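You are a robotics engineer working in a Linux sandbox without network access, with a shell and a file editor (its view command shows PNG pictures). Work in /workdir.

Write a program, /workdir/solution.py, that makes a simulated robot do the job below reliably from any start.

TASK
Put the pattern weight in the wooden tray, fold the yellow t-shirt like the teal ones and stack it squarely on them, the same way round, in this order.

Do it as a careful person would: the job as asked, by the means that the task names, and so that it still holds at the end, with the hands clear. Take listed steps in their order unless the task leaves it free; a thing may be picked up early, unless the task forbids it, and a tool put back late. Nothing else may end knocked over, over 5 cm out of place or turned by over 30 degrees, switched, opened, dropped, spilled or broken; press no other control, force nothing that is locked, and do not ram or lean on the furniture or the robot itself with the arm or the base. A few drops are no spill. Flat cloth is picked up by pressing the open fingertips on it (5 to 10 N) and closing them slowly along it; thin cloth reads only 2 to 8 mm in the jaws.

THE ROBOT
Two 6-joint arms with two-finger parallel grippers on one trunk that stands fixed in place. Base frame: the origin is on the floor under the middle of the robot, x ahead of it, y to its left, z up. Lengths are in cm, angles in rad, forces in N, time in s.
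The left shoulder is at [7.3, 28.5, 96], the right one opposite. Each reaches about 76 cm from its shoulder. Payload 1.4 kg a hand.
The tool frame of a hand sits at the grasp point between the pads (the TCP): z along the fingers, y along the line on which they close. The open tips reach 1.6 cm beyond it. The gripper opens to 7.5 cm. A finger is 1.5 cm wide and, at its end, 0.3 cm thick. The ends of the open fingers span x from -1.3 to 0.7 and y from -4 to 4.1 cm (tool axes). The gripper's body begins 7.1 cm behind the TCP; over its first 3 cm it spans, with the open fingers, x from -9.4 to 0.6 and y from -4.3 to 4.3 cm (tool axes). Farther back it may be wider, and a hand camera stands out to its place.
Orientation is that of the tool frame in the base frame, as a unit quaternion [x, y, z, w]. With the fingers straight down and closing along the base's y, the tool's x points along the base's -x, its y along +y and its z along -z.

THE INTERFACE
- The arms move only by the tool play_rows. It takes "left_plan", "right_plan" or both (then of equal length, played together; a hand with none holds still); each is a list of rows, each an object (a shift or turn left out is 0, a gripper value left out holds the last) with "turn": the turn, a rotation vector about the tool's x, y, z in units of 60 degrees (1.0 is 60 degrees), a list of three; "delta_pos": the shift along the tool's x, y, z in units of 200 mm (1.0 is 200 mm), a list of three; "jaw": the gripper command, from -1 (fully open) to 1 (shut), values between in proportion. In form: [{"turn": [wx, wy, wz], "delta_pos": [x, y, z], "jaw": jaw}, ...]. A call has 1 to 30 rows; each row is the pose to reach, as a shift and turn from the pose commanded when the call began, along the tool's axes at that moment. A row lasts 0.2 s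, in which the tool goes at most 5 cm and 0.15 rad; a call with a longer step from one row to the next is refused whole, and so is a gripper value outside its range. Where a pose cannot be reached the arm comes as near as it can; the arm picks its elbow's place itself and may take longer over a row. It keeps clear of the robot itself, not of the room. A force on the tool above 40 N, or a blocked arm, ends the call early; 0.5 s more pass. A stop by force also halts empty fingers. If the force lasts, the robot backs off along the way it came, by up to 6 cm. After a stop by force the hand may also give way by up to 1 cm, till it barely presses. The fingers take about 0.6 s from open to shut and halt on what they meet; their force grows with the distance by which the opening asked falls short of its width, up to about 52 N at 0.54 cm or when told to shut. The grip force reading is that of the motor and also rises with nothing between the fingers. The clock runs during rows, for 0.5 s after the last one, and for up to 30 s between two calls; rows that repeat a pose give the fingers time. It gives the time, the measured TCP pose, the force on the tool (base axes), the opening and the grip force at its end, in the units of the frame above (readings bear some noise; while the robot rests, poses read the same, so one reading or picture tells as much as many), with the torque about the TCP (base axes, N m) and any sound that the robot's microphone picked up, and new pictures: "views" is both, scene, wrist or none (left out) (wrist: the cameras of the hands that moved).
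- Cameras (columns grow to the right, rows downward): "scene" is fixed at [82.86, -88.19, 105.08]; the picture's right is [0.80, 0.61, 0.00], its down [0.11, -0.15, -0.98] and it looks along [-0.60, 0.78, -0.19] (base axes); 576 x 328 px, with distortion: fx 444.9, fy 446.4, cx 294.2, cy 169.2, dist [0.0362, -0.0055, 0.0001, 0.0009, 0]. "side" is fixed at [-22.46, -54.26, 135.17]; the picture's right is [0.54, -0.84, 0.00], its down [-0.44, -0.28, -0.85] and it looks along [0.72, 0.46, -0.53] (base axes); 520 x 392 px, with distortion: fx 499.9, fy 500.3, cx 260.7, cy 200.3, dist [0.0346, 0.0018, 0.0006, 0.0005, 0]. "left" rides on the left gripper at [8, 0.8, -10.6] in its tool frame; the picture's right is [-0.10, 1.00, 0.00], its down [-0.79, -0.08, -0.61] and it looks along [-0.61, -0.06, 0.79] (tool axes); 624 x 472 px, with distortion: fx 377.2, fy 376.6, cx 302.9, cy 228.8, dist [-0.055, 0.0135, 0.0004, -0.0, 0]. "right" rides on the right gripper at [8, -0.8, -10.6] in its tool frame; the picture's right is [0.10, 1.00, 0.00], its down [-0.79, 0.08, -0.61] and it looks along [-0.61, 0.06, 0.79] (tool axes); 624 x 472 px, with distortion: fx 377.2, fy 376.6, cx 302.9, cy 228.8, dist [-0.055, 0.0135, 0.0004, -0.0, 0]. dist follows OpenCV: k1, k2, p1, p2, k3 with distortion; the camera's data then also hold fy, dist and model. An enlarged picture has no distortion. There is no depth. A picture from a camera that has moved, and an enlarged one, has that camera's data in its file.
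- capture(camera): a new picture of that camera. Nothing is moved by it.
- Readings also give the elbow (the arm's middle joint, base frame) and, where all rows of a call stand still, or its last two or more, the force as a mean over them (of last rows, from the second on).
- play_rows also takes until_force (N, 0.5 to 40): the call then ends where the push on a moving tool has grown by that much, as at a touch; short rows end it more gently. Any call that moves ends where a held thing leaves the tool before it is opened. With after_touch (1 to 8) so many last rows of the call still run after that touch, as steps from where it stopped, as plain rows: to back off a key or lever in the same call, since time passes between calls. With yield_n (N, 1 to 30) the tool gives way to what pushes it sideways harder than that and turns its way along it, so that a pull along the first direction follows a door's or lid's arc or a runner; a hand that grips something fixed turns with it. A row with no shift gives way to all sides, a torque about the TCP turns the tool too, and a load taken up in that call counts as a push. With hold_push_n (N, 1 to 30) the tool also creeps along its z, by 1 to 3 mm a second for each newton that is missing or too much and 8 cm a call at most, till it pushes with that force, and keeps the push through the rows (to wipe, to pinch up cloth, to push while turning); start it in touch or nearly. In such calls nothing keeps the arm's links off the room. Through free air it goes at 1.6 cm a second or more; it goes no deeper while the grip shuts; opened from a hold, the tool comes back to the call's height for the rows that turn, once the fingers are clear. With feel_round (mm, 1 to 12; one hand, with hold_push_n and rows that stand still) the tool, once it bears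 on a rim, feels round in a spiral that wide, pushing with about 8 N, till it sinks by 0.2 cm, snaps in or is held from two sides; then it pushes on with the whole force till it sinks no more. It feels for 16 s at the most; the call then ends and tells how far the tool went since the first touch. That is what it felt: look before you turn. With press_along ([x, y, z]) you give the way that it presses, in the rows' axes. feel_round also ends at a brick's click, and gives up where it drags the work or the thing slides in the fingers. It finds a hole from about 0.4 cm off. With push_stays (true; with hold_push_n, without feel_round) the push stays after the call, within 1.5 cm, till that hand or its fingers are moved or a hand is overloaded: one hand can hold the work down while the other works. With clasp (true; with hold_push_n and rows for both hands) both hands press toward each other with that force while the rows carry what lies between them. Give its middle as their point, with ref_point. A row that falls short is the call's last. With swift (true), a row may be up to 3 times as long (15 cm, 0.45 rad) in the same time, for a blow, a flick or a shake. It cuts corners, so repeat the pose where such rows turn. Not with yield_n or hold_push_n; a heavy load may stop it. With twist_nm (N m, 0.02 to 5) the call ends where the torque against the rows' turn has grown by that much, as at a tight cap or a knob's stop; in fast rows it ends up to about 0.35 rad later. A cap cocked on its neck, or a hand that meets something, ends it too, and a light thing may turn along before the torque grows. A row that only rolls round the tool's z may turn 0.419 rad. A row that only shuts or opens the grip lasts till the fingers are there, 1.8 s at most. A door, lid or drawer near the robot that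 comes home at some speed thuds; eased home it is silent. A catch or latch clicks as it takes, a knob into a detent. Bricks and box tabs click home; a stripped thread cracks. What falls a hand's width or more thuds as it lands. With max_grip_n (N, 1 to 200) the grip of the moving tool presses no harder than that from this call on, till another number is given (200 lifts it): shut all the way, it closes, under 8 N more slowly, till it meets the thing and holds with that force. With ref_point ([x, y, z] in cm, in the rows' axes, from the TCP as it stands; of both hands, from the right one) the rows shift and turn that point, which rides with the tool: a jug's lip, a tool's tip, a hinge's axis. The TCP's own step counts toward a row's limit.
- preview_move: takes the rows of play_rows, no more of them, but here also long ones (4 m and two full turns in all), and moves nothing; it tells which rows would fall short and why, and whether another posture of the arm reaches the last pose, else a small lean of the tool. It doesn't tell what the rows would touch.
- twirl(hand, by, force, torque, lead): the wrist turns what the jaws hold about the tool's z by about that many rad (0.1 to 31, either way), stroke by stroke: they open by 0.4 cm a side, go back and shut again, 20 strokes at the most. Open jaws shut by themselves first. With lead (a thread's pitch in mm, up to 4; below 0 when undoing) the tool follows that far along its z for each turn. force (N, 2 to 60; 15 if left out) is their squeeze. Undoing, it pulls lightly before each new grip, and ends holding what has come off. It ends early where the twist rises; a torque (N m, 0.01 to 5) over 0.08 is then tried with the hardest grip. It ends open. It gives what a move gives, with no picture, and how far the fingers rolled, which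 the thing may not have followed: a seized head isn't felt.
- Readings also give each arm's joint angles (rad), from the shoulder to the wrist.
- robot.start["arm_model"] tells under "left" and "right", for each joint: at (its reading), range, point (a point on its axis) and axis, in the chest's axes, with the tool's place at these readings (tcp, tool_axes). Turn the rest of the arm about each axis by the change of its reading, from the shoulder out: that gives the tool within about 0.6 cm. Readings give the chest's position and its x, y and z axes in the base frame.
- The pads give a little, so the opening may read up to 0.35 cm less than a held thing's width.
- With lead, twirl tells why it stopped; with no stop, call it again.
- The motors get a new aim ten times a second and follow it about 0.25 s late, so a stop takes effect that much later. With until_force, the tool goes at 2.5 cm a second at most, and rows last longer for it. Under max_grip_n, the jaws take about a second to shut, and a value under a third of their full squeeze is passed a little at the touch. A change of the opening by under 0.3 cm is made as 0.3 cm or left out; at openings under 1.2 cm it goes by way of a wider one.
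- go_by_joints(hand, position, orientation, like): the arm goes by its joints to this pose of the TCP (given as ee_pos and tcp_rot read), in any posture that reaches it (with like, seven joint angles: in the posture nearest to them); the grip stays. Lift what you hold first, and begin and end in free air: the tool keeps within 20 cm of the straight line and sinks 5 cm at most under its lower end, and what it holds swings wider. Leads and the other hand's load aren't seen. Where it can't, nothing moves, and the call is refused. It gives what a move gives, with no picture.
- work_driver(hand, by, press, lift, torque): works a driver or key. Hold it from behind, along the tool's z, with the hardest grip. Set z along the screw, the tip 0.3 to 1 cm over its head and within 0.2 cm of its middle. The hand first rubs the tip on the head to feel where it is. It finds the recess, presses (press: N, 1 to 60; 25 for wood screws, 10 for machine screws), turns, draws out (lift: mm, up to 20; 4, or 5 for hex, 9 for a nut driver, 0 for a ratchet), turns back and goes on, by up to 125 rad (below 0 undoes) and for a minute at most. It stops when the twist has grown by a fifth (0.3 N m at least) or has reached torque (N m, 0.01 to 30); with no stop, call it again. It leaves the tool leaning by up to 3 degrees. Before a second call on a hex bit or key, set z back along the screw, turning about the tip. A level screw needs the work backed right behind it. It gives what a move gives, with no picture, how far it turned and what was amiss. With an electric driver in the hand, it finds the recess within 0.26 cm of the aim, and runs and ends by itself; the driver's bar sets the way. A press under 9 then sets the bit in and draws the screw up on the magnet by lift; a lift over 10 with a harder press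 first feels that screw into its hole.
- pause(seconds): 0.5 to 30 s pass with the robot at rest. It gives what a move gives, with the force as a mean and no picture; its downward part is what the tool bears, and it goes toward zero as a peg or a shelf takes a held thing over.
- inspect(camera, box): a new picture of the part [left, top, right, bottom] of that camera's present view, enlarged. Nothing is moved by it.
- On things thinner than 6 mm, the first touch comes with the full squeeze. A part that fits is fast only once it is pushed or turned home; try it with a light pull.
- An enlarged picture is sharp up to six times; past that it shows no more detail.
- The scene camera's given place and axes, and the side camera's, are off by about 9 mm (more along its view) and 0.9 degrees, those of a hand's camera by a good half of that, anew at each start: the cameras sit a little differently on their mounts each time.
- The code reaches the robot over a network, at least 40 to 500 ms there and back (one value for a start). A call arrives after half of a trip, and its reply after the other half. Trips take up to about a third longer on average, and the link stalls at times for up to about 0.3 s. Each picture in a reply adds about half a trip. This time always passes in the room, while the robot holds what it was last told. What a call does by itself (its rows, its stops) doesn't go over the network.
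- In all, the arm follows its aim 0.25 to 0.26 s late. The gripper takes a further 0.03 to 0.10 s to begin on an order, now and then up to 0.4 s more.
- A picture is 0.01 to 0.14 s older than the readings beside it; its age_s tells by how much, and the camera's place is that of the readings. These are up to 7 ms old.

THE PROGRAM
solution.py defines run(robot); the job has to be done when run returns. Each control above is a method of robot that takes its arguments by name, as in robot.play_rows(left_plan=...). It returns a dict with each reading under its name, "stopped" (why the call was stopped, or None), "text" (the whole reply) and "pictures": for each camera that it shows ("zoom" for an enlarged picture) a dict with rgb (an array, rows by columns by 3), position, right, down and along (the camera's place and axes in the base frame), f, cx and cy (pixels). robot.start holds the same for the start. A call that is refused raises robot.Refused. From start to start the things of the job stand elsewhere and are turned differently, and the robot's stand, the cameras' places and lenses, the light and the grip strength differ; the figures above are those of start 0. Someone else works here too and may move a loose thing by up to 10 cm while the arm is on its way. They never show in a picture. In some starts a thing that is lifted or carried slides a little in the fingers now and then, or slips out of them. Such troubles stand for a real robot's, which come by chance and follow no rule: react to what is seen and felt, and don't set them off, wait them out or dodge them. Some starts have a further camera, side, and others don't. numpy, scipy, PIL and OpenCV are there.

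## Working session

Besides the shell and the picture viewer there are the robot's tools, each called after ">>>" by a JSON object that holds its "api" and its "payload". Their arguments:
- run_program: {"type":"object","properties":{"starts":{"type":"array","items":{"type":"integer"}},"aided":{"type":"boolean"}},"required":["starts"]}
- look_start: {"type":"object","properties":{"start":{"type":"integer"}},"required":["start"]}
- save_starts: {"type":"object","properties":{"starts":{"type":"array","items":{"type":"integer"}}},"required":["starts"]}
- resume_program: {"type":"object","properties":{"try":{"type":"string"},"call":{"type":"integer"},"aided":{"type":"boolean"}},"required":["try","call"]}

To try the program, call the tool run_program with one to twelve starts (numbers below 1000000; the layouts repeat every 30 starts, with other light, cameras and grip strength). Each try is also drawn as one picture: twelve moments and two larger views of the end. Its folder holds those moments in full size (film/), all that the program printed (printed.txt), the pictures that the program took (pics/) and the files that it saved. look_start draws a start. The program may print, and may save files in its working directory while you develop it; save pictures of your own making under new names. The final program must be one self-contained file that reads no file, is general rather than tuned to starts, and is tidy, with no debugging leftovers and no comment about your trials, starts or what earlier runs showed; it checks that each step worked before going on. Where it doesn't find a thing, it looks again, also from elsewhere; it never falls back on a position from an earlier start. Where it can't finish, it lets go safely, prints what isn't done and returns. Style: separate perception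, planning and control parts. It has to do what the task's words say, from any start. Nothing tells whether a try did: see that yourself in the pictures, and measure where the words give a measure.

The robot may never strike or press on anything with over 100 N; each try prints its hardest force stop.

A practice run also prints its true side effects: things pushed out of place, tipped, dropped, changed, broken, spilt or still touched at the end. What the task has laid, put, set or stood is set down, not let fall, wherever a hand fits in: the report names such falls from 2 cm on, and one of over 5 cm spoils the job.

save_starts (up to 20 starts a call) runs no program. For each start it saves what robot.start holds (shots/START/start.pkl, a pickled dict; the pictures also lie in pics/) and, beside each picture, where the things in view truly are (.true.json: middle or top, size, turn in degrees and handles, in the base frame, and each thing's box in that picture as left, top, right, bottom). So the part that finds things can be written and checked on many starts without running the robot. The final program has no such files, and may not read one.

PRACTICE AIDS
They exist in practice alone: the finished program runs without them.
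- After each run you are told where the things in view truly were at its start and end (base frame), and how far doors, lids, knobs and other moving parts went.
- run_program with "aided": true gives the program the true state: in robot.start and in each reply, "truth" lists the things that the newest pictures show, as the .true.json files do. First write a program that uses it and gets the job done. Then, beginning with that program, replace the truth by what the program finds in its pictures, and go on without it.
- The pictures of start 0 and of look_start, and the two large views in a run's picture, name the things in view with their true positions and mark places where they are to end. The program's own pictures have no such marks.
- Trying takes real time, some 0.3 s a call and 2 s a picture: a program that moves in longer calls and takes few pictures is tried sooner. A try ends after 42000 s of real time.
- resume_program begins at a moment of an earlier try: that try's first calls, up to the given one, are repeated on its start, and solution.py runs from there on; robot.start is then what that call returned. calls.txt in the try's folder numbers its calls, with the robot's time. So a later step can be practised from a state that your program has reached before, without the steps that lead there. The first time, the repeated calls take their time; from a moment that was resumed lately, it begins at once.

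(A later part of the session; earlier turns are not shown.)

```bash
cd /workdir/dev; cat src/i_spread.py src/j_fold.py src/k_stack.py src/z_run.py
```

```text
class SpreadStep:
    """Lays the shirt out flat and face down with its collar toward the robot, hanging it by each end in turn."""
    OPENING, INSET, ROOM = 4.0, 1.3, 3.7
    HEM_DROP, SHOULDER_DROP, CLEARANCE = 37.3, 34.2, 4.0
    HEAP_AREA, ROUGH_FIT, GOOD_FIT = 450.0, 42.0, 58.0
    ROUNDS = 25

    def __init__(self, bench):
        self.bench, self.arms, self.reach, self.hands = bench, bench.arms, bench.reach, ClothHands(bench.arms)
        self.site = choose_site(bench.table, bench.tray)
        self.middle, self.last_held, self.stalled = self.site.world((PATTERN.LENGTH / 2, 0)), None, 0
        self.area = Box(Frame(self.middle, self.site.angle), np.array([PATTERN.LENGTH + 10, 2 * PATTERN.HALF_WIDTH + 5]))

    def run(self):
        """Gives how the shirt lies once it is ready to be folded."""
        held, mishaps = None, 0
        for tried in range(self.ROUNDS):
            patch = self.bench.see_cloth(*((self.middle, 26, 5) if held else (self.bench.cloth.middle, 18, 3)))
            lie = Lie.fitted(patch, self.site.angle + math.pi)
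            if held == 'hem' and self.is_ready(lie, min(tried / 20, 1)):
                return lie
            self.stalled = 0 if lie.score > self.GOOD_FIT else self.stalled + 1
            try:
                held, mishaps = self.lay_again(lie, held, mishaps // 2), 0
            except Blocked:
                self.hands.put_down(self.middle)
                held, mishaps = None if mishaps else held, mishaps + 1
        raise Blocked('the yellow t-shirt would not lie flat')

    def is_ready(self, lie, patience):
        """Whether the shirt lies smooth and face down with both sleeves showing; more is let pass as patience runs out."""
        sleeves = min(lie.extent(side, 21, 29)[1] for side in (1, -1))
        return (lie.score > 72 - 15 * patience and lie.cover() > 0.98 and lie.creases() < 0.01 + 0.1 * patience
                and sleeves > 15.5 - 4 * patience and abs(wrap(lie.frame.angle - math.pi - self.site.angle)) < 0.2 and not lie.is_face_up())

    def choices(self, lie, held):
        """Ends to hang the shirt by, each with a place per hand, the most promising first."""
        ends, patch = ('hem', 'shoulders') if held == 'shoulders' else ('shoulders', 'hem'), lie.patch
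        corners = {'hem': [lie.hem_corner(side) for side in (-1, 1)], 'shoulders': [lie.shoulder(side) for side in (-1, 1)]}
        if lie.score > self.GOOD_FIT:
            order = -1 if lie.is_face_up() else 1
            yield from ((end, dict(zip(HANDS, corners[end][::order]))) for end in ends)
        if self.stalled >= 6 and self.stalled % 3 == 0 and patch.area > self.HEAP_AREA:
            sides = [end_corners(patch, self.site.angle + side * math.pi / 2) for side in (1, -1)]
            sides.sort(key=lambda pair: abs(length(pair[0] - pair[1]) - 2 * PATTERN.HALF_WIDTH))
            yield from (('hem', uncrossed(pair)) for pair in sides)
        if lie.score > (self.ROUGH_FIT if held == 'hem' else self.GOOD_FIT):
            yield from ((end, uncrossed(corners[end])) for end in ends)
        if held and patch.area > self.HEAP_AREA:
            yield ends[0], uncrossed(end_corners(patch, self.site.angle + (ends[0] == 'shoulders') * math.pi))
        if not held:
            yield 'shoulders', dict(zip(HANDS, far_corners(patch, None)))
        yield 'shoulders', uncrossed(far_corners(patch, self.last_held if held else None))

    def lay_again(self, lie, held, skipped):
        """Hang the shirt by an end and lay it, or heap it up where both hands reach it; gives the end that was held."""
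        for end, grips in itertools.islice(self.choices(lie, held), 2 * skipped, None):
            crossed = abs(pair_frame(grips).angle) > 1.7
            poses = self.poses_for({other_hand(hand): place for hand, place in grips.items()} if crossed else grips)
            if poses and crossed:
                poses = self.poses_for(self.hand_over(self.take(poses)))
                if not poses:
                    return None
            if poses:
                span = self.take(poses)
                self.push_out(span) if end == 'hem' else self.drag_in(span, held is None)
                return end
        self.hands.gather(self.bench.grip_place(self.middle, 2.5, self.ROOM), 0.0, lie.patch.middle, self.middle)
        return None

    def poses_for(self, grips):
        """Poses that pinch the cloth near a place per hand, or None."""
        places = {hand: self.bench.grip_place(place, self.INSET, self.ROOM) for hand, place in grips.items()}
        angle = pair_frame(places).angle
        return pinch_poses(self.reach, places, angle + math.pi / 2, 1.2 if abs(angle) < 1 else 0.3)

    def take(self, poses):
        """Pinch the cloth and lift it a little."""
        poses = self.hands.pinch(poses, self.OPENING, dict.fromkeys(HANDS, self.bench.cloth.middle), 10.0)
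        span = Span(poses)
        span.width = max(span.width - 0.5, 18)
        self.hands.carry([shifted(poses, 5 * UP)], 25)
        return span

    def hand_over(self, span):
        """Turn two places that the arms would have to cross for until they lie one behind the other; gives them then."""
        table, trail = self.bench.table, -span.frame.local(self.bench.cloth.middle)[0]
        if abs(trail) > 10 and abs(span.frame.angle) > 0.7:
            place, way = np.array([44, np.clip(span.frame.origin[1], -12, 12)]), np.sign(trail * span.frame.angle)
        else:
            place = np.array([44, np.clip(self.middle[1] + 3, -6, 6)])
            way = 1 if table.local(place - (0, 28))[0] > 3 else -1
        turn = math.copysign(1.45, way * trail)
        spot = Frame(place + (max(15 - table.local(place)[0], 0), 0), turn)
        halfway = Frame(spot.origin + (3, -9 * way), (span.frame.angle + turn) / 2)
        self.hands.carry([span.loosely_at(between(halfway, spot, share), height) for share, height in ((0, 14), (0.6, 8), (0.9, 2), (1, 0))],
                         25, settle=1)
        grips = {other_hand(hand): self.arms.tip(hand)[:2] for hand in HANDS}
        self.hands.release(HANDS, self.OPENING)
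        self.bench.see_cloth(spot.origin, 18, 3)
        return grips

    def drag_in(self, span, from_heap):
        """Lay the shirt from far to near, its hem first."""
        drop = self.SHOULDER_DROP
        last = span.limit(self.reach, self.site, np.arange(PATTERN.LENGTH - drop - 3 * from_heap, 15, 0.5), 0, 0.45)
        first = span.limit(self.reach, self.site, np.arange(last + drop + 12, 20, -1.0), drop + self.CLEARANCE, 1.45)
        self.lay(span, first, last, drop)

    def push_out(self, span):
        """Lay the shirt from near to far, its collar first."""
        drop = self.HEM_DROP
        last = span.limit(self.reach, self.site, np.arange(drop, 20, -0.5), 0, 0.72)
        first = span.limit(self.reach, self.site, np.arange(21 - self.site.origin[0], 15, 1.0), drop + self.CLEARANCE, 1.0)
        self.lay(span, first, last, drop)

    def lay(self, span, first, last, drop):
        site, top, way = self.site, drop + self.CLEARANCE, np.sign(last - first)
        start = Frame(site.world((first, 0)), site.angle)
        self.hands.carry([span.loosely_at(between(span.frame, start, 0.4), 0.6 * top), span.at(site, first, top)], 35, settle=1)
        self.hands.stretch(span, site, first, top)
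        path = [(first + 0.5 * way, drop + 1), (first + 3 * way, drop - 3), (last - 2.5 * way, 1.5), (last, 0.0)]
        self.hands.carry([span.at(site, along, height) for along, height in path], 25, settle=1)
        self.last_held = Frame(site.world((last, 0)), site.angle)
        self.hands.release(HANDS, self.OPENING)


class FoldStep:
    """Folds the spread shirt: both sides in, then the collar's half over onto the hem's."""
    FOLD_LINE, WIDEST, SWEEP_TO, SWEEP_DIP, SWEEP_HEIGHT = 8.8, 8.3, 5.2, -0.2, 0.4
    GRIP_APART, COLLAR_TO, COLLAR_ASIDE = 12.6, 1.0, 0.4

    def __init__(self, bench):
        self.bench, self.arms, self.reach, self.hands = bench, bench.arms, bench.reach, ClothHands(bench.arms)

    def run(self, lie):
        for side in (1, -1):
            self.turn_in(lie, side, (22, 31), 7.5)
        self.roll_collar(self.tuck_in(lie))
        return Packet(self.bench.see_cloth(lie.frame.world((8, 0)), 13, 3, 1.5), wrap(lie.frame.angle - math.pi))

    def turn_in(self, lie, side, stretch, least_arc):
        """Take what reaches out farthest on a stretch of one side by its very tip, and lay it across the back."""
        place = self.bench.grip_place(lie.frame.world(lie.extent(side, *stretch) * (1, side)), 0.7, 2.6)
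        along, across = lie.frame.local(place) * (1, side)
        poses = single_pinch(self.reach, place, bearing(lie.across))
        goals = dict.fromkeys(poses, lie.frame.world((along + 0.5, side * min(2 * self.FOLD_LINE - across, 3.0))))
        poses = self.hands.pinch(poses, 2.6, goals, drawn=1.0)
        self.arms.glide(carry_over(poses, goals, arc_profile(max(0.76 * (across - self.FOLD_LINE), least_arc)), 0.8, 0.6), 14, settle=1)
        self.hands.release(list(poses), 1.6)

    def tuck_in(self, lie):
        """Turn or roll in what still stands out at the sides; gives how the strip lies then."""
        flaps = [(side, *flap) for flap in (((-2, 7), 12.2), ((21, 34), 10.3)) for side in (1, -1)]
        sweeps = [(4.0, 8.55), (4.0, 8.55), (11.0, 8.9), (18.0, 9.15), (27.0, 9.2)]
        while True:
            strip = Lie(self.bench.see_cloth(lie.frame.world((20, 0)), 21, 3, 1.0), lie.frame).centred()
            jutting = [(side, stretch, most) for side, stretch, most in flaps if strip.extent(side, *stretch)[1] > most]
            widths = {along: {hand: strip.extent(-SIDE[hand], along - 4, along + 3)[1] for hand in HANDS} for along, _ in sweeps}
            wide = [(along, most) for along, most in sweeps if max(widths[along].values()) > most]
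            if jutting:
                flaps.remove(jutting[0])
                self.turn_in(strip, *jutting[0][:2], 4.5)
            elif wide:
                sweeps.remove(wide[0])
                self.sweep(strip, wide[0][0], widths[wide[0][0]])
            else:
                return strip

    def sweep(self, strip, along, widths):
        """Stroke inward from both sides with shut fingertips; where a side is narrow enough, they only back it."""
        def at(across, height):
            return {hand: Pose(at_height(strip.frame.world((along, -SIDE[hand] * across[hand])), height),
                               bearing(-strip.along), 0.35, SIDE[hand] * 0.2) for hand in HANDS}

        starts = {hand: width + 1.8 for hand, width in widths.items()}
        ends = {hand: self.SWEEP_TO if width > self.WIDEST - 0.3 else width for hand, width in widths.items()}
        self.arms.go(at(starts, 7), 0.0, settle=1)
        self.arms.glide([at(starts, self.SWEEP_DIP)], 10, settle=1)
        self.arms.glide([at(ends, self.SWEEP_HEIGHT)], 6, settle=1)
        self.arms.shift(HANDS, 8 * UP)

    def roll_collar(self, strip):
        """Take the strip by both corners at the collar and roll that half over."""
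        places = {hand: self.bench.grip_place(strip.frame.world((36.0, -SIDE[hand] * self.GRIP_APART / 2)), 1.8, 2.6) for hand in HANDS}
        poses = edge_pinches(self.reach, places, bearing(-strip.along), 0.55)
        poses = self.hands.pinch(poses, 3.5, {hand: place - strip.along for hand, place in places.items()})
        slid = np.mean([-self.arms.lag(hand)[:2] @ strip.across for hand in HANDS])
        aside = strip.middle_line(2, 16) + slid + self.COLLAR_ASIDE
        corners = {hand: strip.frame.local(pose.tip[:2]) for hand, pose in poses.items()}
        goals = {hand: strip.frame.world((self.COLLAR_TO + 0.7 * (34.8 - x), y + aside)) for hand, (x, y) in corners.items()}
        self.arms.glide(carry_over(poses, goals, roll_profile(6.5), 3.0), 14, settle=1)
        self.hands.release(HANDS, 2.5)


class PileMover:
    """Slides the teal pile over the table: out of the way, to where both hands reach it, and back to its place."""
    PRESS_INSET, DRAW_LAG, STRETCH_RISE = 5.0, 2.0, 0.35

    def __init__(self, bench):
        self.bench, self.arms, self.pusher = bench, bench.arms, Pusher(bench.reach)
        self.loaded, self.home, self.raised = False, None, dict.fromkeys(HANDS, 0.0)

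    def look(self, guess, count=2, hands=HANDS):
        find, height = functools.partial(find_teal, loaded=self.loaded), PILE_HEIGHT + (1.5 if self.loaded else -1)
        self.bench.pile = square_up(self.bench.see('the teal pile', find, guess.origin, 13, count, height, hands).outline, guess.angle)

    def find_home(self):
        """Look which way round the pile lies; where it is first seen, or where someone else has put it, is its place."""
        bench, last_seen = self.bench, self.bench.pile.frame.origin
        patch = bench.see('the teal pile', find_teal, last_seen, 15, 3, PILE_HEIGHT - 1)
        bench.pile = turned_to_collar(patch.chart.views, patch.outline, PILE_HEIGHT, (self.home or bench.table).angle)
        if self.home is None or length(bench.pile.frame.origin - last_seen) > 3:
            self.home = bench.pile.frame

    def clear(self, area):
        """Slide the pile out of this box, if it stands in it."""
        if pile_gap(state_of(self.bench.pile.frame), area) < -1.0:
            self.find_home()
            self.slide(miss_of_room(area), [fit_box(self.bench.cloth.outline)])

    def fetch(self, packet):
        """Bring the pile to where the shirt in this box can be laid on it."""
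        self.find_home()
        self.slide(miss_of_reach(packet.frame.angle), [Box(packet.frame, packet.size + 3)])
        self.look(self.bench.pile.frame, 3)

    def put_back(self):
        self.slide(miss_of(self.home, 0.8, 0.1), [])

    def is_home(self):
        frame = self.bench.pile.frame
        return self.home is None or (length(frame.origin - self.home.origin) < 4.5 and abs(wrap(frame.angle - self.home.angle)) < 0.45)

    def slide(self, miss, obstacles):
        """Move the pile, looking after each stroke, until it misses its goal by little."""
        bench = self.bench
        bench.keep_clear(False)
        crowding = crowding_of(bench.table, self.home, [bench.tray, *obstacles])
        for _ in range(18):
            frame = bench.pile.frame
            strokes = self.pusher.plan(frame, miss, crowding, not self.loaded) if miss(state_of(frame)) > 0.6 else []
            if not strokes:
                return
            stroke, expected = strokes[0], self.pusher.outcome(frame, strokes[0])
            try:
                if stroke.on_top:
                    self.draw(stroke.hand, frame.origin, expected.origin - frame.origin)
                else:
                    self.push(stroke.hand, self.pusher.rows(frame, stroke))
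            except Blocked:
                self.arms.let_go()
            self.look(expected, 2, [stroke.hand])

    def draw(self, hand, middle, way):
        arms, away = self.arms, outward(hand, middle)
        place, lag = middle - self.PRESS_INSET * heading(away), self.DRAW_LAG * unit(way)

        def at(shift, height):
            return {hand: Pose(at_height(place + shift, height), away, 0.3)}

        arms.rest([other_hand(hand)])
        arms.go(at(0, 12), 6.5, settle=1)
        arms.glide([at(0, PILE_HEIGHT + 1.5)], 12)
        arms.glide([at(0, 0)], 4, settle=1)
        arms.glide([at(way + lag, 0), at(way + lag / 2, 2), at(way, PILE_HEIGHT + 1)], 8)
        arms.shift([hand], 7 * UP)

    def push(self, hand, rows):
        """Play a stroke just above the table, bit by bit so as to keep that height; if the tips catch, the next one is higher."""
        arms, back = self.arms, rows[-3][hand].tip - rows[-1][hand].tip
        trim = self.STRETCH_RISE * min(unit(back[:2]) @ heading(outward(hand, rows[0][hand].tip)), 0)
        rows = [shifted(poses, (arms.felt_table(hand) + self.raised[hand]) * UP) for poses in rows]
        arms.rest([other_hand(hand)])
        arms.go(shifted(rows[0], 10 * UP), 0.0, settle=1)
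        arms.glide([shifted(rows[0], -trim * UP)], 14)
        for bit in np.split(rows[1:], range(2, len(rows) - 2, 3)):
            arms.follow([shifted(poses, trim * UP) for poses in bit])
            if arms.bearing_force(hand) > 10:
                back, self.raised[hand] = -arms.lag(hand) + UP, self.raised[hand] + 0.4
                break
            trim = np.clip(0.3 * trim + 0.7 * arms.lag(hand)[2], -0.7, 0.4)
        arms.glide([shifted(arms.poses([hand]), back + height * UP) for height in (0, 10)], 15)


class StackStep:
    """Has the pile slid within reach of both hands, lays the folded shirt on it and has it slid back."""
    GRIP_APART, GRIP_INSET, SPRING = 12.6, 1.3, 0.6
    RISE, DESCENT = ((0, 3), (0, 10), (2, 18), (3, 24.5)), ((21, 24.5), (20, 20), (13, 14.5), (6, 12))

    def __init__(self, bench, mover):
        self.bench, self.reach, self.hands, self.mover = bench, bench.reach, ClothHands(bench.arms), mover

    def run(self, packet, allowed):
        """Gives how badly the shirt has come to lie; if worse than allowed, it is taken off the pile again."""
        bench, frame = self.bench, packet.box.frame
        self.mover.fetch(packet.box)
        bench.keep_clear(True)
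        try:
            self.lay_on(Packet(bench.see_cloth(frame.origin, 13, 3, 1.5), frame.angle).box)
        except Blocked:
            self.hands.put_down(frame.origin)
        self.mover.loaded = self.flaw() < allowed
        if not self.mover.loaded:
            self.take_off(frame.origin)
        self.mover.put_back()
        return self.flaw() if self.mover.loaded else math.inf

    def flaw(self):
        pile = self.bench.pile.frame
        packet = Packet(self.bench.see_cloth(pile.origin, 13, 3, PILE_HEIGHT + 1.5), pile.angle)
        return max(*packet.flaws(), packet.collar_flaw(), packet.misfit(pile))

    def take_off(self, spot):
        """Lift the shirt off the pile and onto this spot."""
        bench = self.bench
        for _ in range(4):
            if bench.pile.distance(bench.cloth.outline).min() > 0 and bench.pile.distance(bench.cloth.middle) > 0:
                return
            place = bench.cloth.inner_point(bench.pile.frame.origin, 2.5)
            try:
                self.hands.gather(place, PILE_HEIGHT * (bench.pile.distance(place) < 2.0), bench.cloth.middle, spot)
            except Blocked:
                self.hands.put_down(spot)
            bench.see_cloth(spot, 20, 3)

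    def lay_on(self, packet):
        """Lift the folded shirt by its fold, carry it beyond the pile and lower it there while drawing it over the top."""
        bench, frame, pile = self.bench, packet.frame, self.bench.pile.frame
        places = {hand: bench.grip_place(frame.world((-packet.size[0] / 2, SIDE[hand] * self.GRIP_APART / 2)), self.GRIP_INSET, 3.0)
                  for hand in HANDS}
        inward = {hand: place + heading(frame.angle) for hand, place in places.items()}
        poses = self.hands.pinch(edge_pinches(self.reach, places, frame.angle, 0.38), 4.0, inward, 9.0)

        def over(base, along, height):
            return {hand: Pose(at_height(base.world(frame.local(pose.tip[:2]) + (along, 0)), height),
                               pose.yaw + wrap(base.angle - frame.angle), pose.tilt, pose.lean) for hand, pose in poses.items()}

        halfway = over(between(frame, pile, 0.5), *np.mean([self.RISE[-1], self.DESCENT[0]], axis=0))
        self.hands.carry([over(frame, *station) for station in self.RISE] + [halfway, over(pile, *self.DESCENT[0])], 13, settle=2)
        descent = [*self.DESCENT[1:], (self.SPRING + 1.5, PILE_HEIGHT + 4), (self.SPRING, PILE_HEIGHT + 0.8)]
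        self.hands.carry([over(pile, *station) for station in descent], 10, settle=1)
        self.hands.release(HANDS, 2.5)


class Job:
    """Takes the steps in their order, and knows which are still to do."""
    TASKS = {'weight': 'putting the pattern weight in the tray', 'shirt': 'folding the yellow t-shirt neatly and stacking it',
             'pile': 'putting the teal pile back in its place'}
    ALLOWED_FLAWS = (0.9, 0.9, 0.9, 1.0, 1.0, 1.0, 1.15, 3.0)

    def __init__(self, robot):
        self.bench, self.mover, self.to_do = Bench(robot), None, {'weight', 'shirt'}

    def run(self):
        self.bench.survey()
        weight = WeightStep(self.bench)
        weight.run()
        self.to_do.remove('weight')
        self.fold_and_stack()
        self.to_do.add('weight')
        if not weight.is_done():
            weight.run()
        self.to_do.remove('weight')

    def fold_and_stack(self):
        """Fold the shirt anew until it lies neatly on the pile, letting a little more pass each time."""
        self.mover = PileMover(self.bench)
        for allowed in self.ALLOWED_FLAWS:
            packet = self.fold()
            if packet is None or packet.flaw_when_carried() > allowed:
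                continue
            flaw = StackStep(self.bench, self.mover).run(packet, allowed)
            if flaw < 1.2:
                self.to_do.remove('shirt')
            if flaw < math.inf:
                return

    def fold(self):
        bench, spread = self.bench, SpreadStep(self.bench)
        self.mover.clear(spread.area)
        bench.keep_clear(True)
        try:
            return FoldStep(bench).run(spread.run())
        except Blocked:
            ClothHands(bench.arms).put_down(bench.cloth.middle)
            return None

    def left_undone(self):
        away = {'pile'} if self.mover and not self.mover.is_home() else set()
        return [words for task, words in self.TASKS.items() if task in self.to_do | away]

    def withdraw(self):
        arms = self.bench.arms
        arms.let_go()
        arms.rest()


def run(robot):
    job = Job(robot)
    for part in (job.run, job.withdraw):
        try:
            part()
        except (Unfinished, Blocked, robot.Refused) as trouble:
            print(f'Stopped: {trouble}.')
    left = job.left_undone()
    print(f'Not done: {"; ".join(left)}.' if left else 'Done.')
```

```bash
cd /workdir/dev; cat src/f_plan.py src/f_shirt.py
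```

```text
# ======================================================================================
# Planning: tool poses, paths and viewpoints
# ======================================================================================

class Unfinished(Exception):
    """A step of the job cannot be done."""


class Blocked(Exception):
    """A move cannot be made, or the robot ended it early."""


def mirrored(hand, degrees):
    """Joint angles from a posture given for both arms alike, with the azimuth counted inward."""
    side = SIDE[hand]
    return np.radians(degrees) * (-side, 1, 1, 1, side, side)


REST = {'left': mirrored('left', (0, -25, 118, 70, 0, 0)), 'right': mirrored('right', (-28, -25, 118, 70, 0, 0))}
SURVEY = (((20, 20, 90, 65, 0, 0), (-20, 20, 90, 65, 0, 0)),
          ((60, 20, 100, 80, 60, 35), (-40, 20, 70, 80, 0, 105)),
          ((70, 0, 85, 80, 40, 105), (-30, 0, 95, 80, 45, 80)),
          ((35, 35, 70, 75, -10, -50), (-40, 0, 85, 80, -20, -105)),
          ((35, 20, 60, 80, -40, -105), (-35, 0, 100, 80, -50, -70)),
          ((10, 10, 65, 80, -55, -105), (-20, 0, 70, 80, -60, -105)),
          ((-10, 0, 100, 80, -20, -105), (20, 20, 60, 80, -40, -105)),
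          ((-5, 10, 100, 60, -30, -70), (20, 35, 70, 75, -10, -50)),
          ((15, 45, 55, 55, 15, 20), (50, 20, 100, 80, 55, 45)),
          ((5, 0, 100, 80, 0, 0), (65, 0, 85, 80, 50, 105)),
          ((28, 0, 100, 80, 40, 70), (15, 45, 55, 55, 15, 20)))


@dataclass
class Pose:
    """Where the fingertips are and how the tool is turned.

    The fingers point by tilt toward the direction yaw; they close across it, and level unless there is a lean.
    """
    tip: np.ndarray
    yaw: float
    tilt: float = 0.0
    lean: float = 0.0

    def axes(self):
        return rot_z(self.yaw) @ rot_y(-self.tilt) @ TOOL_DOWN @ rot_x(self.lean)

    def angles(self):
        return np.array([self.yaw, self.tilt, self.lean])

    def slant(self):
        """The angle between the fingers and straight down."""
        return math.acos(math.cos(self.tilt) * math.cos(self.lean))

    def moved(self, shift):
        return Pose(self.tip + shift, *self.angles())

    def toward(self, other, share):
        return Pose(self.tip + share * (other.tip - self.tip), *(self.angles() + share * (other.angles() - self.angles())))


def shifted(poses, shift):
    return {hand: pose.moved(shift) for hand, pose in poses.items()}


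def outward(hand, place):
    return bearing(place[:2] - SHOULDER[hand][:2])


def reach_distance(hand, places):
    return np.linalg.norm(np.asarray(places)[..., :2] - SHOULDER[hand][:2], axis=-1)


def nearest_hand(place):
    return min(HANDS, key=lambda hand: reach_distance(hand, place))


def closing_yaw(hand, place, closing):
    """The more comfortable of the two yaws at which the fingers close along this direction."""
    return outward(hand, place) + wrap(closing + math.pi / 2 - outward(hand, place), math.pi)


class Reach:
    """Finds joint angles and tool orientations for the calibrated arms; an arm that is not named rests."""
    JOINT_MARGIN, BODY_GAP, ARM_GAP, RESTING_GAP, TABLE_GAP = 0.07, 0.5, 3.0, 5.5, 0.3
    TOLERANCE, RAISED_BEND = 0.03, 0.25
    LOOSE, LEVEL = np.array([1.0, 1.0, 1.5]), np.array([1.0, 1.0, 5.0])

    def __init__(self, models):
        self.models, self.obstacles = models, []
        self.resting = {hand: arm_balls(hand, REST[hand]) for hand in HANDS}

    def joints(self, hand, pose):
        axes = pose.axes()
        return self.models[hand].joints(pose.tip - TIP_Z * axes[:, 2], axes)

    def pose(self, hand, q):
        place, axes = self.models[hand].tool(q, 0)
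        yaw, tilt, lean = Rotation.from_matrix(axes @ TOOL_DOWN).as_euler('ZYX')
        return Pose(place + TIP_Z * axes[:, 2], outward(hand, place) + wrap(yaw - outward(hand, place)), -tilt, -lean)

    def strains(self, poses):
        """By how much these poses overstep each limit, in rad or what is like it; 0 where they don't."""
        balls, found = dict(self.resting), []
        for hand, pose in poses.items():
            q = self.joints(hand, pose)
            balls[hand] = arm_balls(hand, q + self.models[hand].offset)
            bend = self.RAISED_BEND * min(max(pose.tip[2] - TABLE_Z - 14, 0) / 8, 1)
            below = min([lowest_point(balls[hand], 13)] + [box_gap(balls[hand], *obstacle) for obstacle in self.obstacles])
            found += [self.JOINT_MARGIN - joint_margins(q) + (0, 0, bend, 0, 0, 0),
                      [(self.BODY_GAP - body_gap(arm_balls(hand, q))) / 15, (self.TABLE_GAP - below) / 15]]
        least = self.ARM_GAP if len(poses) == 2 else self.RESTING_GAP
        found.append((least - ball_gaps(balls['left'], balls['right']).min(1)) / 15)
        return np.maximum(np.concatenate(found), 0)

    def gap(self, poses):
        return arm_gap({**REST, **{hand: self.joints(hand, pose) for hand, pose in poses.items()}})

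    def reaches(self, poses):
        return self.strains(poses).max() < self.TOLERANCE

    def settle(self, wanted, stiffness=LOOSE, start=None):
        """Poses at the wanted places, turned as little from the wanted orientations as the arms need, or None."""
        if not self.strains(wanted).any():
            return wanted
        aim, weights = np.concatenate([pose.angles() for pose in wanted.values()]), np.tile(stiffness, len(wanted))

        def poses_at(angles):
            return {hand: Pose(wanted[hand].tip, *own) for hand, own in zip(wanted, angles.reshape(-1, 3))}

        def misfits(angles):
            return np.concatenate([weights * (angles - aim), 25 * self.strains(poses_at(angles))])

        easy = {hand: Pose(pose.tip, outward(hand, pose.tip), 0.6) for hand, pose in wanted.items()}
        for first in (start or wanted, easy):
            angles = np.concatenate([first[hand].angles() for hand in wanted])
            poses = poses_at(optimize.least_squares(misfits, angles, xtol=2e-3, ftol=2e-3, max_nfev=25).x)
            if self.reaches(poses):
                return poses
        return None

    def track(self, rows, stiffness, start):
        """Settled poses for a list of wanted ones, each sought from the one before."""
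        track = [start]
        for wanted in rows:
            poses = self.settle(wanted, stiffness, track[-1])
            if poses is None:
                raise Blocked(f'{[np.round(pose.tip).tolist() for pose in wanted.values()]} is out of reach')
            track.append(poses)
        return track[1:]


def rows_through(stations, speed):
    """Evenly paced poses per hand, one for each row, along stations of which the first is the present one."""
    keys = np.array([[[*station[hand].tip, *station[hand].angles()] for hand in stations[0]] for station in stations])
    legs = np.linalg.norm(np.diff(keys, axis=0) * (1, 1, 1, 15, 10, 10), axis=2).max(1)
    run = np.concatenate([[0], np.cumsum(legs + 1e-6)])
    steps = math.ceil(run[-1] / speed / 0.2) + 1
    pace = np.cumsum(np.minimum(np.minimum(np.arange(steps), np.arange(steps)[::-1]) + 0.7, 2.0))
    values = interpolate.interp1d(run / run[-1], keys, axis=0)(pace / pace[-1])
    return [{hand: Pose(own[:3], *own[3:]) for hand, own in zip(stations[0], row)} for row in values]


def joint_path(starts, goals, clearance):
    """An eased path of joint angles per hand, raised where it would dip toward the table."""
    steps = 2
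    for hand, goal in goals.items():
        way = length(forward(hand, goal)[0] - forward(hand, starts[hand])[0])
        steps = max(steps, math.ceil(way / 6), math.ceil(length(goal - starts[hand]) / 0.24))
    paths = {}
    for hand, goal in goals.items():
        floor = min(clearance, *(lowest_point(arm_balls(hand, q)) for q in (starts[hand], goal)))
        paths[hand] = []
        for i in range(steps):
            q = starts[hand] + ease((i + 1) / steps) * (goal - starts[hand])
            for _ in range(30):
                if lowest_point(arm_balls(hand, q)) > floor - 0.01:
                    break
                q = q - (0, 0.015, 0.005, 0, 0, 0)
            paths[hand].append(q)
    return paths


def gaps_along(starts, paths):
    """The gap between the arms at each step of their paths."""
    return [arm_gap({**starts, **dict(zip(paths, step))}) for step in zip(*paths.values())]


class Viewpoints:
    """Chooses arm postures from which the hand cameras see given places well."""

    def __init__(self, eyes, allowed):
        self.eyes, self.options = eyes, []
        postures = itertools.product(range(-50, 81, 10), ((0, 65), (0, 85), (0, 100), (20, 50), (20, 70), (20, 90), (40, 40), (40, 60), (55, 35)),
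                                     (60, 80), range(-60, 61, 20), (-105, -70, -35, 0, 35, 70, 105))
        for (azimuth, arm, *wrist), hand in itertools.product(postures, HANDS):
            q = mirrored(hand, (azimuth, *arm, *wrist))
            place, axes = eyes.models[hand].tool(q, 0)
            shift, turn = eyes.mounts[hand]
            if (axes @ turn)[2, 2] < -0.8 and place[2] > TABLE_Z + 18 and allowed(arm_balls(hand, q)[10:]):
                if arm_gap({**REST, hand: q}) > 5 and body_gap(arm_balls(hand, q)) > 1:
                    self.options.append((hand, q, place + axes @ shift, axes @ turn))
        self.places, self.axes = (np.array([option[i] for option in self.options]) for i in (2, 3))
        self.is_left = np.array([option[0] == 'left' for option in self.options])

    def quality(self, points):
        """How well each option sees each point, from 0 to 1."""
        offsets = points - self.places[:, None]
        local, distance = offsets @ self.axes, np.linalg.norm(offsets, axis=-1)
        visible = np.zeros(distance.shape, bool)
        for hand, own in zip(HANDS, (self.is_left, ~self.is_left)):
            free = np.pad(~grown(self.eyes.grippers[hand], 16)[10:-10, 10:-10], 10)
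            pixels = (local[own] / np.maximum(local[own][..., 2:], 1e-3)) @ self.eyes.lenses[hand].T
            visible[own] = free[np.clip(pixels[..., 1], 0, free.shape[0] - 1).astype(int),
                                np.clip(pixels[..., 0], 0, free.shape[1] - 1).astype(int)]
        return visible * np.clip((-offsets[..., 2] / distance - 0.6) / 0.4, 0, 1) * np.minimum(1, 42 / distance)

    def choose(self, centre, radius, count, hands=HANDS):
        """So many postures, from different places, that together cover this disc on the table."""
        grid = np.array(list(itertools.product(np.linspace(-1, 1, 13), repeat=2)))
        points = np.array([at_height(centre + radius * g, 1.0) for g in grid if length(g) <= 1.01])
        quality = self.quality(points) * np.array([option[0] in hands for option in self.options])[:, None]
        covered, fresh, chosen = np.zeros(len(points)), np.ones(len(quality)), []
        for _ in range(count):
            best = int(np.argmax(fresh * ((1 - np.exp(-1.5 * quality)) @ np.exp(-1.5 * covered))))
            covered += quality[best]
            fresh *= np.clip(np.linalg.norm(self.places - self.places[best], axis=1) / 9, 0, 1)
            chosen.append(self.options[best][:2])
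        return chosen


class Terrain:
    """A coarse grid of the table, for carrying something low and around what lies there."""
    STEP = 2.0

    def __init__(self, table, obstacles):
        """Each obstacle is a function that gives the distance to it, and its height."""
        self.places = np.stack(np.meshgrid(np.arange(10, 80, self.STEP), np.arange(-70, 60, self.STEP), indexing='ij'), -1)
        self.edge = table.local(self.places)[..., 0]
        distances = np.array([distance(self.places) for distance, _ in obstacles])
        self.room = np.minimum(distances.min(0), self.edge)
        self.heights = np.max([height * np.clip((7.5 - d) / 3, 0, 1) for d, (_, height) in zip(distances, obstacles)], axis=0)

    def cell(self, place):
        return int(np.linalg.norm(self.places - place, axis=-1).argmin())

    def handovers(self, start, goal):
        """Some free spots that are near to the hands that serve start and goal, though not close to the trunk."""
        hands = {nearest_hand(start), nearest_hand(goal)}
        far = np.max([reach_distance(hand, self.places) for hand in hands], axis=0, initial=50 if len(hands) == 2 else 36)
        cramped = np.maximum(7 - self.room, 0) + np.maximum(31 - self.places[..., 0], 0)
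        cost, spots = far + 0.15 * np.linalg.norm(self.places - start, axis=-1) + 6 * cramped + 100 * (self.room < 4.5), []
        for _ in range(5):
            spots.append(self.places.reshape(-1, 2)[cost.argmin()])
            cost[np.linalg.norm(self.places - spots[-1], axis=-1) < 8] = np.inf
        return spots

    def route(self, start, goal, strain):
        """Places from start to goal, and the height that has to be cleared at each; strain tells the arm's at a place."""
        strains = np.apply_along_axis(strain, -1, self.places)
        cost = (1 + 2 * self.heights + 5 * np.maximum(4 - self.edge, 0) + 100 * (strains > 0) + 4 * grown(strains > 0, 1)).ravel()
        index = np.arange(cost.size).reshape(strains.shape)
        links = [(index[:-1], index[1:], 1.0), (index[:, :-1], index[:, 1:], 1.0),
                 (index[:-1, :-1], index[1:, 1:], 1.41), (index[:-1, 1:], index[1:, :-1], 1.41)]
        a, b, size = (np.concatenate([np.broadcast_to(link[i], link[0].shape).ravel() for link in links]) for i in range(3))
        graph = sparse.csr_matrix((size * (cost[a] + cost[b]), (a, b)), shape=(cost.size,) * 2)
        previous = sparse.csgraph.dijkstra(graph, directed=False, indices=self.cell(goal), return_predecessors=True)[1]
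        cells = [self.cell(start)]
        while previous[cells[-1]] >= 0:
            cells.append(previous[cells[-1]])
        places = np.vstack([start, start, self.places.reshape(-1, 2)[cells[1:-1]], goal, goal])
        places[1:-1] = ndimage.uniform_filter1d(places, 3, axis=0)[1:-1]
        return places, self.heights.ravel()[[self.cell(place) for place in places]]


def choose_site(table, tray):
    """Where to spread the shirt: a frame at the place of its collar that points toward its hem."""
    body = np.array(list(itertools.product(np.linspace(2.5, PATTERN.LENGTH + 1, 8), np.linspace(-14, 14, 7))))
    sleeves = np.array(list(itertools.product((9, 16), (-19, -16, 16, 19))))
    best = []
    for x, y, angle in itertools.product(np.arange(23, 40, 1.0), np.arange(-39, 40, 1.5), np.radians(np.arange(-50, 51, 10))):
        site = Frame(np.array([x, y]), angle)
        far = max(reach_distance(hand, site.world((PATTERN.LENGTH - 3, 8 * SIDE[hand]))) for hand in HANDS)
        if far > 75:
            continue
        shoulders = {hand: site.world((4, 11 * SIDE[hand])) for hand in HANDS}
        cost = far + 5 * max(far - 68.5, 0) + 12 * abs(angle)
        cost += sum(1.5 * max(28 - reach_distance(hand, place), 0) + 3 * max(27 - place[0], 0) for hand, place in shoulders.items())
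        for points, weight in ((site.world(body), 8.0), (site.world(sleeves), 2.0)):
            room = min(table.local(points)[:, 0].min(), tray.distance(points).min())
            cost += weight * max(1.5 - room, 0)
        best.append((cost, site))
    return min(best, key=lambda option: option[0])[1]


# ======================================================================================
# Planning: holding and laying cloth
# ======================================================================================

def workable(reach, poses):
    """Whether the hands can press on the table in these poses and rise from there."""
    return bool(poses) and all(reach.settle(shifted(poses, height * UP), Reach.LEVEL, poses) for height in (-1.2, 10))


def pinch_poses(reach, places, closing, slack):
    """Poses that pinch at a place per hand and close along a direction, as far as the slack lets them turn; or None."""
    options = []
    for tilt in (0.0, 0.3, 0.6):
        wanted = {}
        for hand, place in places.items():
            turn = np.clip(closing_yaw(hand, place, closing) - outward(hand, place), -slack, slack)
            wanted[hand] = Pose(at_height(place, 0.0), outward(hand, place) + turn, tilt)
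        poses = reach.settle(wanted, Reach.LEVEL)
        if workable(reach, poses):
            flaw = 8 * max(max(abs(pose.lean) for pose in poses.values()) - 0.06, 0) + max(4.5 - reach.gap(poses), 0)
            if flaw == 0:
                return poses
            options.append((flaw + tilt, poses))
    return min(options, key=lambda option: option[0])[1] if options else None


def single_pinch(reach, place, closing):
    """The pose of the hand that best closes along a direction at this place."""
    options = []
    for hand in HANDS:
        poses = reach.settle({hand: Pose(at_height(place, 0.0), closing_yaw(hand, place, closing))}, Reach.LEVEL)
        if workable(reach, poses) and abs(poses[hand].lean) < 0.1:
            askew = abs(wrap(poses[hand].yaw + math.pi / 2 - closing, math.pi))
            options.append((2 * askew + abs(poses[hand].tilt) + 0.02 * reach_distance(hand, place), poses))
    if not options:
        raise Blocked('the cloth is out of reach')
    return min(options, key=lambda option: option[0])[1]


def edge_pinches(reach, places, closing, tilt):
    """Poses that pinch side by side, tilted toward each other, and both close along a direction."""
    for turned in (None, *HANDS):
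        wanted = {}
        for hand, place in places.items():
            yaw = closing + SIDE[hand] * math.pi / (2 if hand == turned else -2)
            wanted[hand] = Pose(at_height(place, 0), outward(hand, place) + wrap(yaw - outward(hand, place)), -0.2 if hand == turned else tilt)
        poses = reach.settle(wanted, np.array([4.0, 0.7, 8.0]))
        if poses and max(abs(poses[hand].yaw - wanted[hand].yaw) for hand in HANDS) < 0.6:
            return poses
    raise Blocked('the edge of the cloth is out of reach')


def pair_frame(places):
    """The frame midway between a place per hand, turned so that the left hand's lies to its left."""
    left, right = places['left'][:2], places['right'][:2]
    return Frame((left + right) / 2, wrap(bearing(left - right) - math.pi / 2))


def uncrossed(places):
    """Two places shared out so that the arms need not cross."""
    return dict(zip(HANDS, sorted(places, key=lambda place: -place[1])))


class Span:
    """Two hands that hold an edge of cloth between them, each turned to that edge about as it was at the pinch."""

    def __init__(self, poses):
        self.frame = pair_frame({hand: pose.tip for hand, pose in poses.items()})
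        self.width = length(poses['left'].tip - poses['right'].tip)
        self.turns = {hand: np.clip(wrap(pose.yaw - self.frame.angle), -0.5, 0.5) for hand, pose in poses.items()}

    def at(self, frame, along, height):
        lean = np.clip((26 - self.width) / 40, 0, 0.25)
        return {hand: Pose(at_height(frame.world((along, SIDE[hand] * self.width / 2)), height),
                           frame.angle + self.turns[hand], 0.15, SIDE[hand] * lean) for hand in HANDS}

    def loosely_at(self, frame, height):
        """The same places, with the fingers pointing away from their shoulders."""
        return {hand: Pose(pose.tip, outward(hand, pose.tip), 0.3) for hand, pose in self.at(frame, 0, height).items()}

    def limit(self, reach, frame, distances, height, slant):
        """The first of these distances along the frame at which the hands slant no more than this, or else the least."""
        options = []
        for along in distances:
            poses = reach.settle(self.at(frame, along, height))
            if poses:
                options.append((max(pose.slant() for pose in poses.values()), along))
                if options[-1][0] < slant:
                    return along
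        if not options:
            raise Blocked('there is no room to lay the cloth')
        return min(options, key=lambda option: option[0] + 0.03 * abs(option[1] - distances[0]))[1]


def between(first, second, share):
    return Frame(first.origin + share * (second.origin - first.origin), first.angle + share * wrap(second.angle - first.angle))


def carry_over(poses, goals, profile, end_height, lean=0.0):
    """Stations that carry pinched cloth to a goal per hand; the profile gives shares of the way and heights."""
    stations = []
    for share, rise in profile:
        stations.append({})
        for hand, pose in poses.items():
            way = goals[hand] - pose.tip[:2]
            back = share * lean * (unit(way) @ heading(pose.yaw + math.pi / 2))
            stations[-1][hand] = Pose(at_height(pose.tip[:2] + share * way, rise + share * end_height), pose.yaw, pose.tilt, pose.lean - back)
    return stations


def arc_profile(height):
    return [((1 - math.cos(angle)) / 2, height * math.sin(angle)) for angle in np.linspace(0, math.pi, 9)[1:]]


def roll_profile(height):
    return [(share, height * rise) for share, rise in ((0.03, 0.3), (0.12, 0.7), (0.25, 1), (0.75, 1), (0.9, 0.6), (1, 0))]
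```

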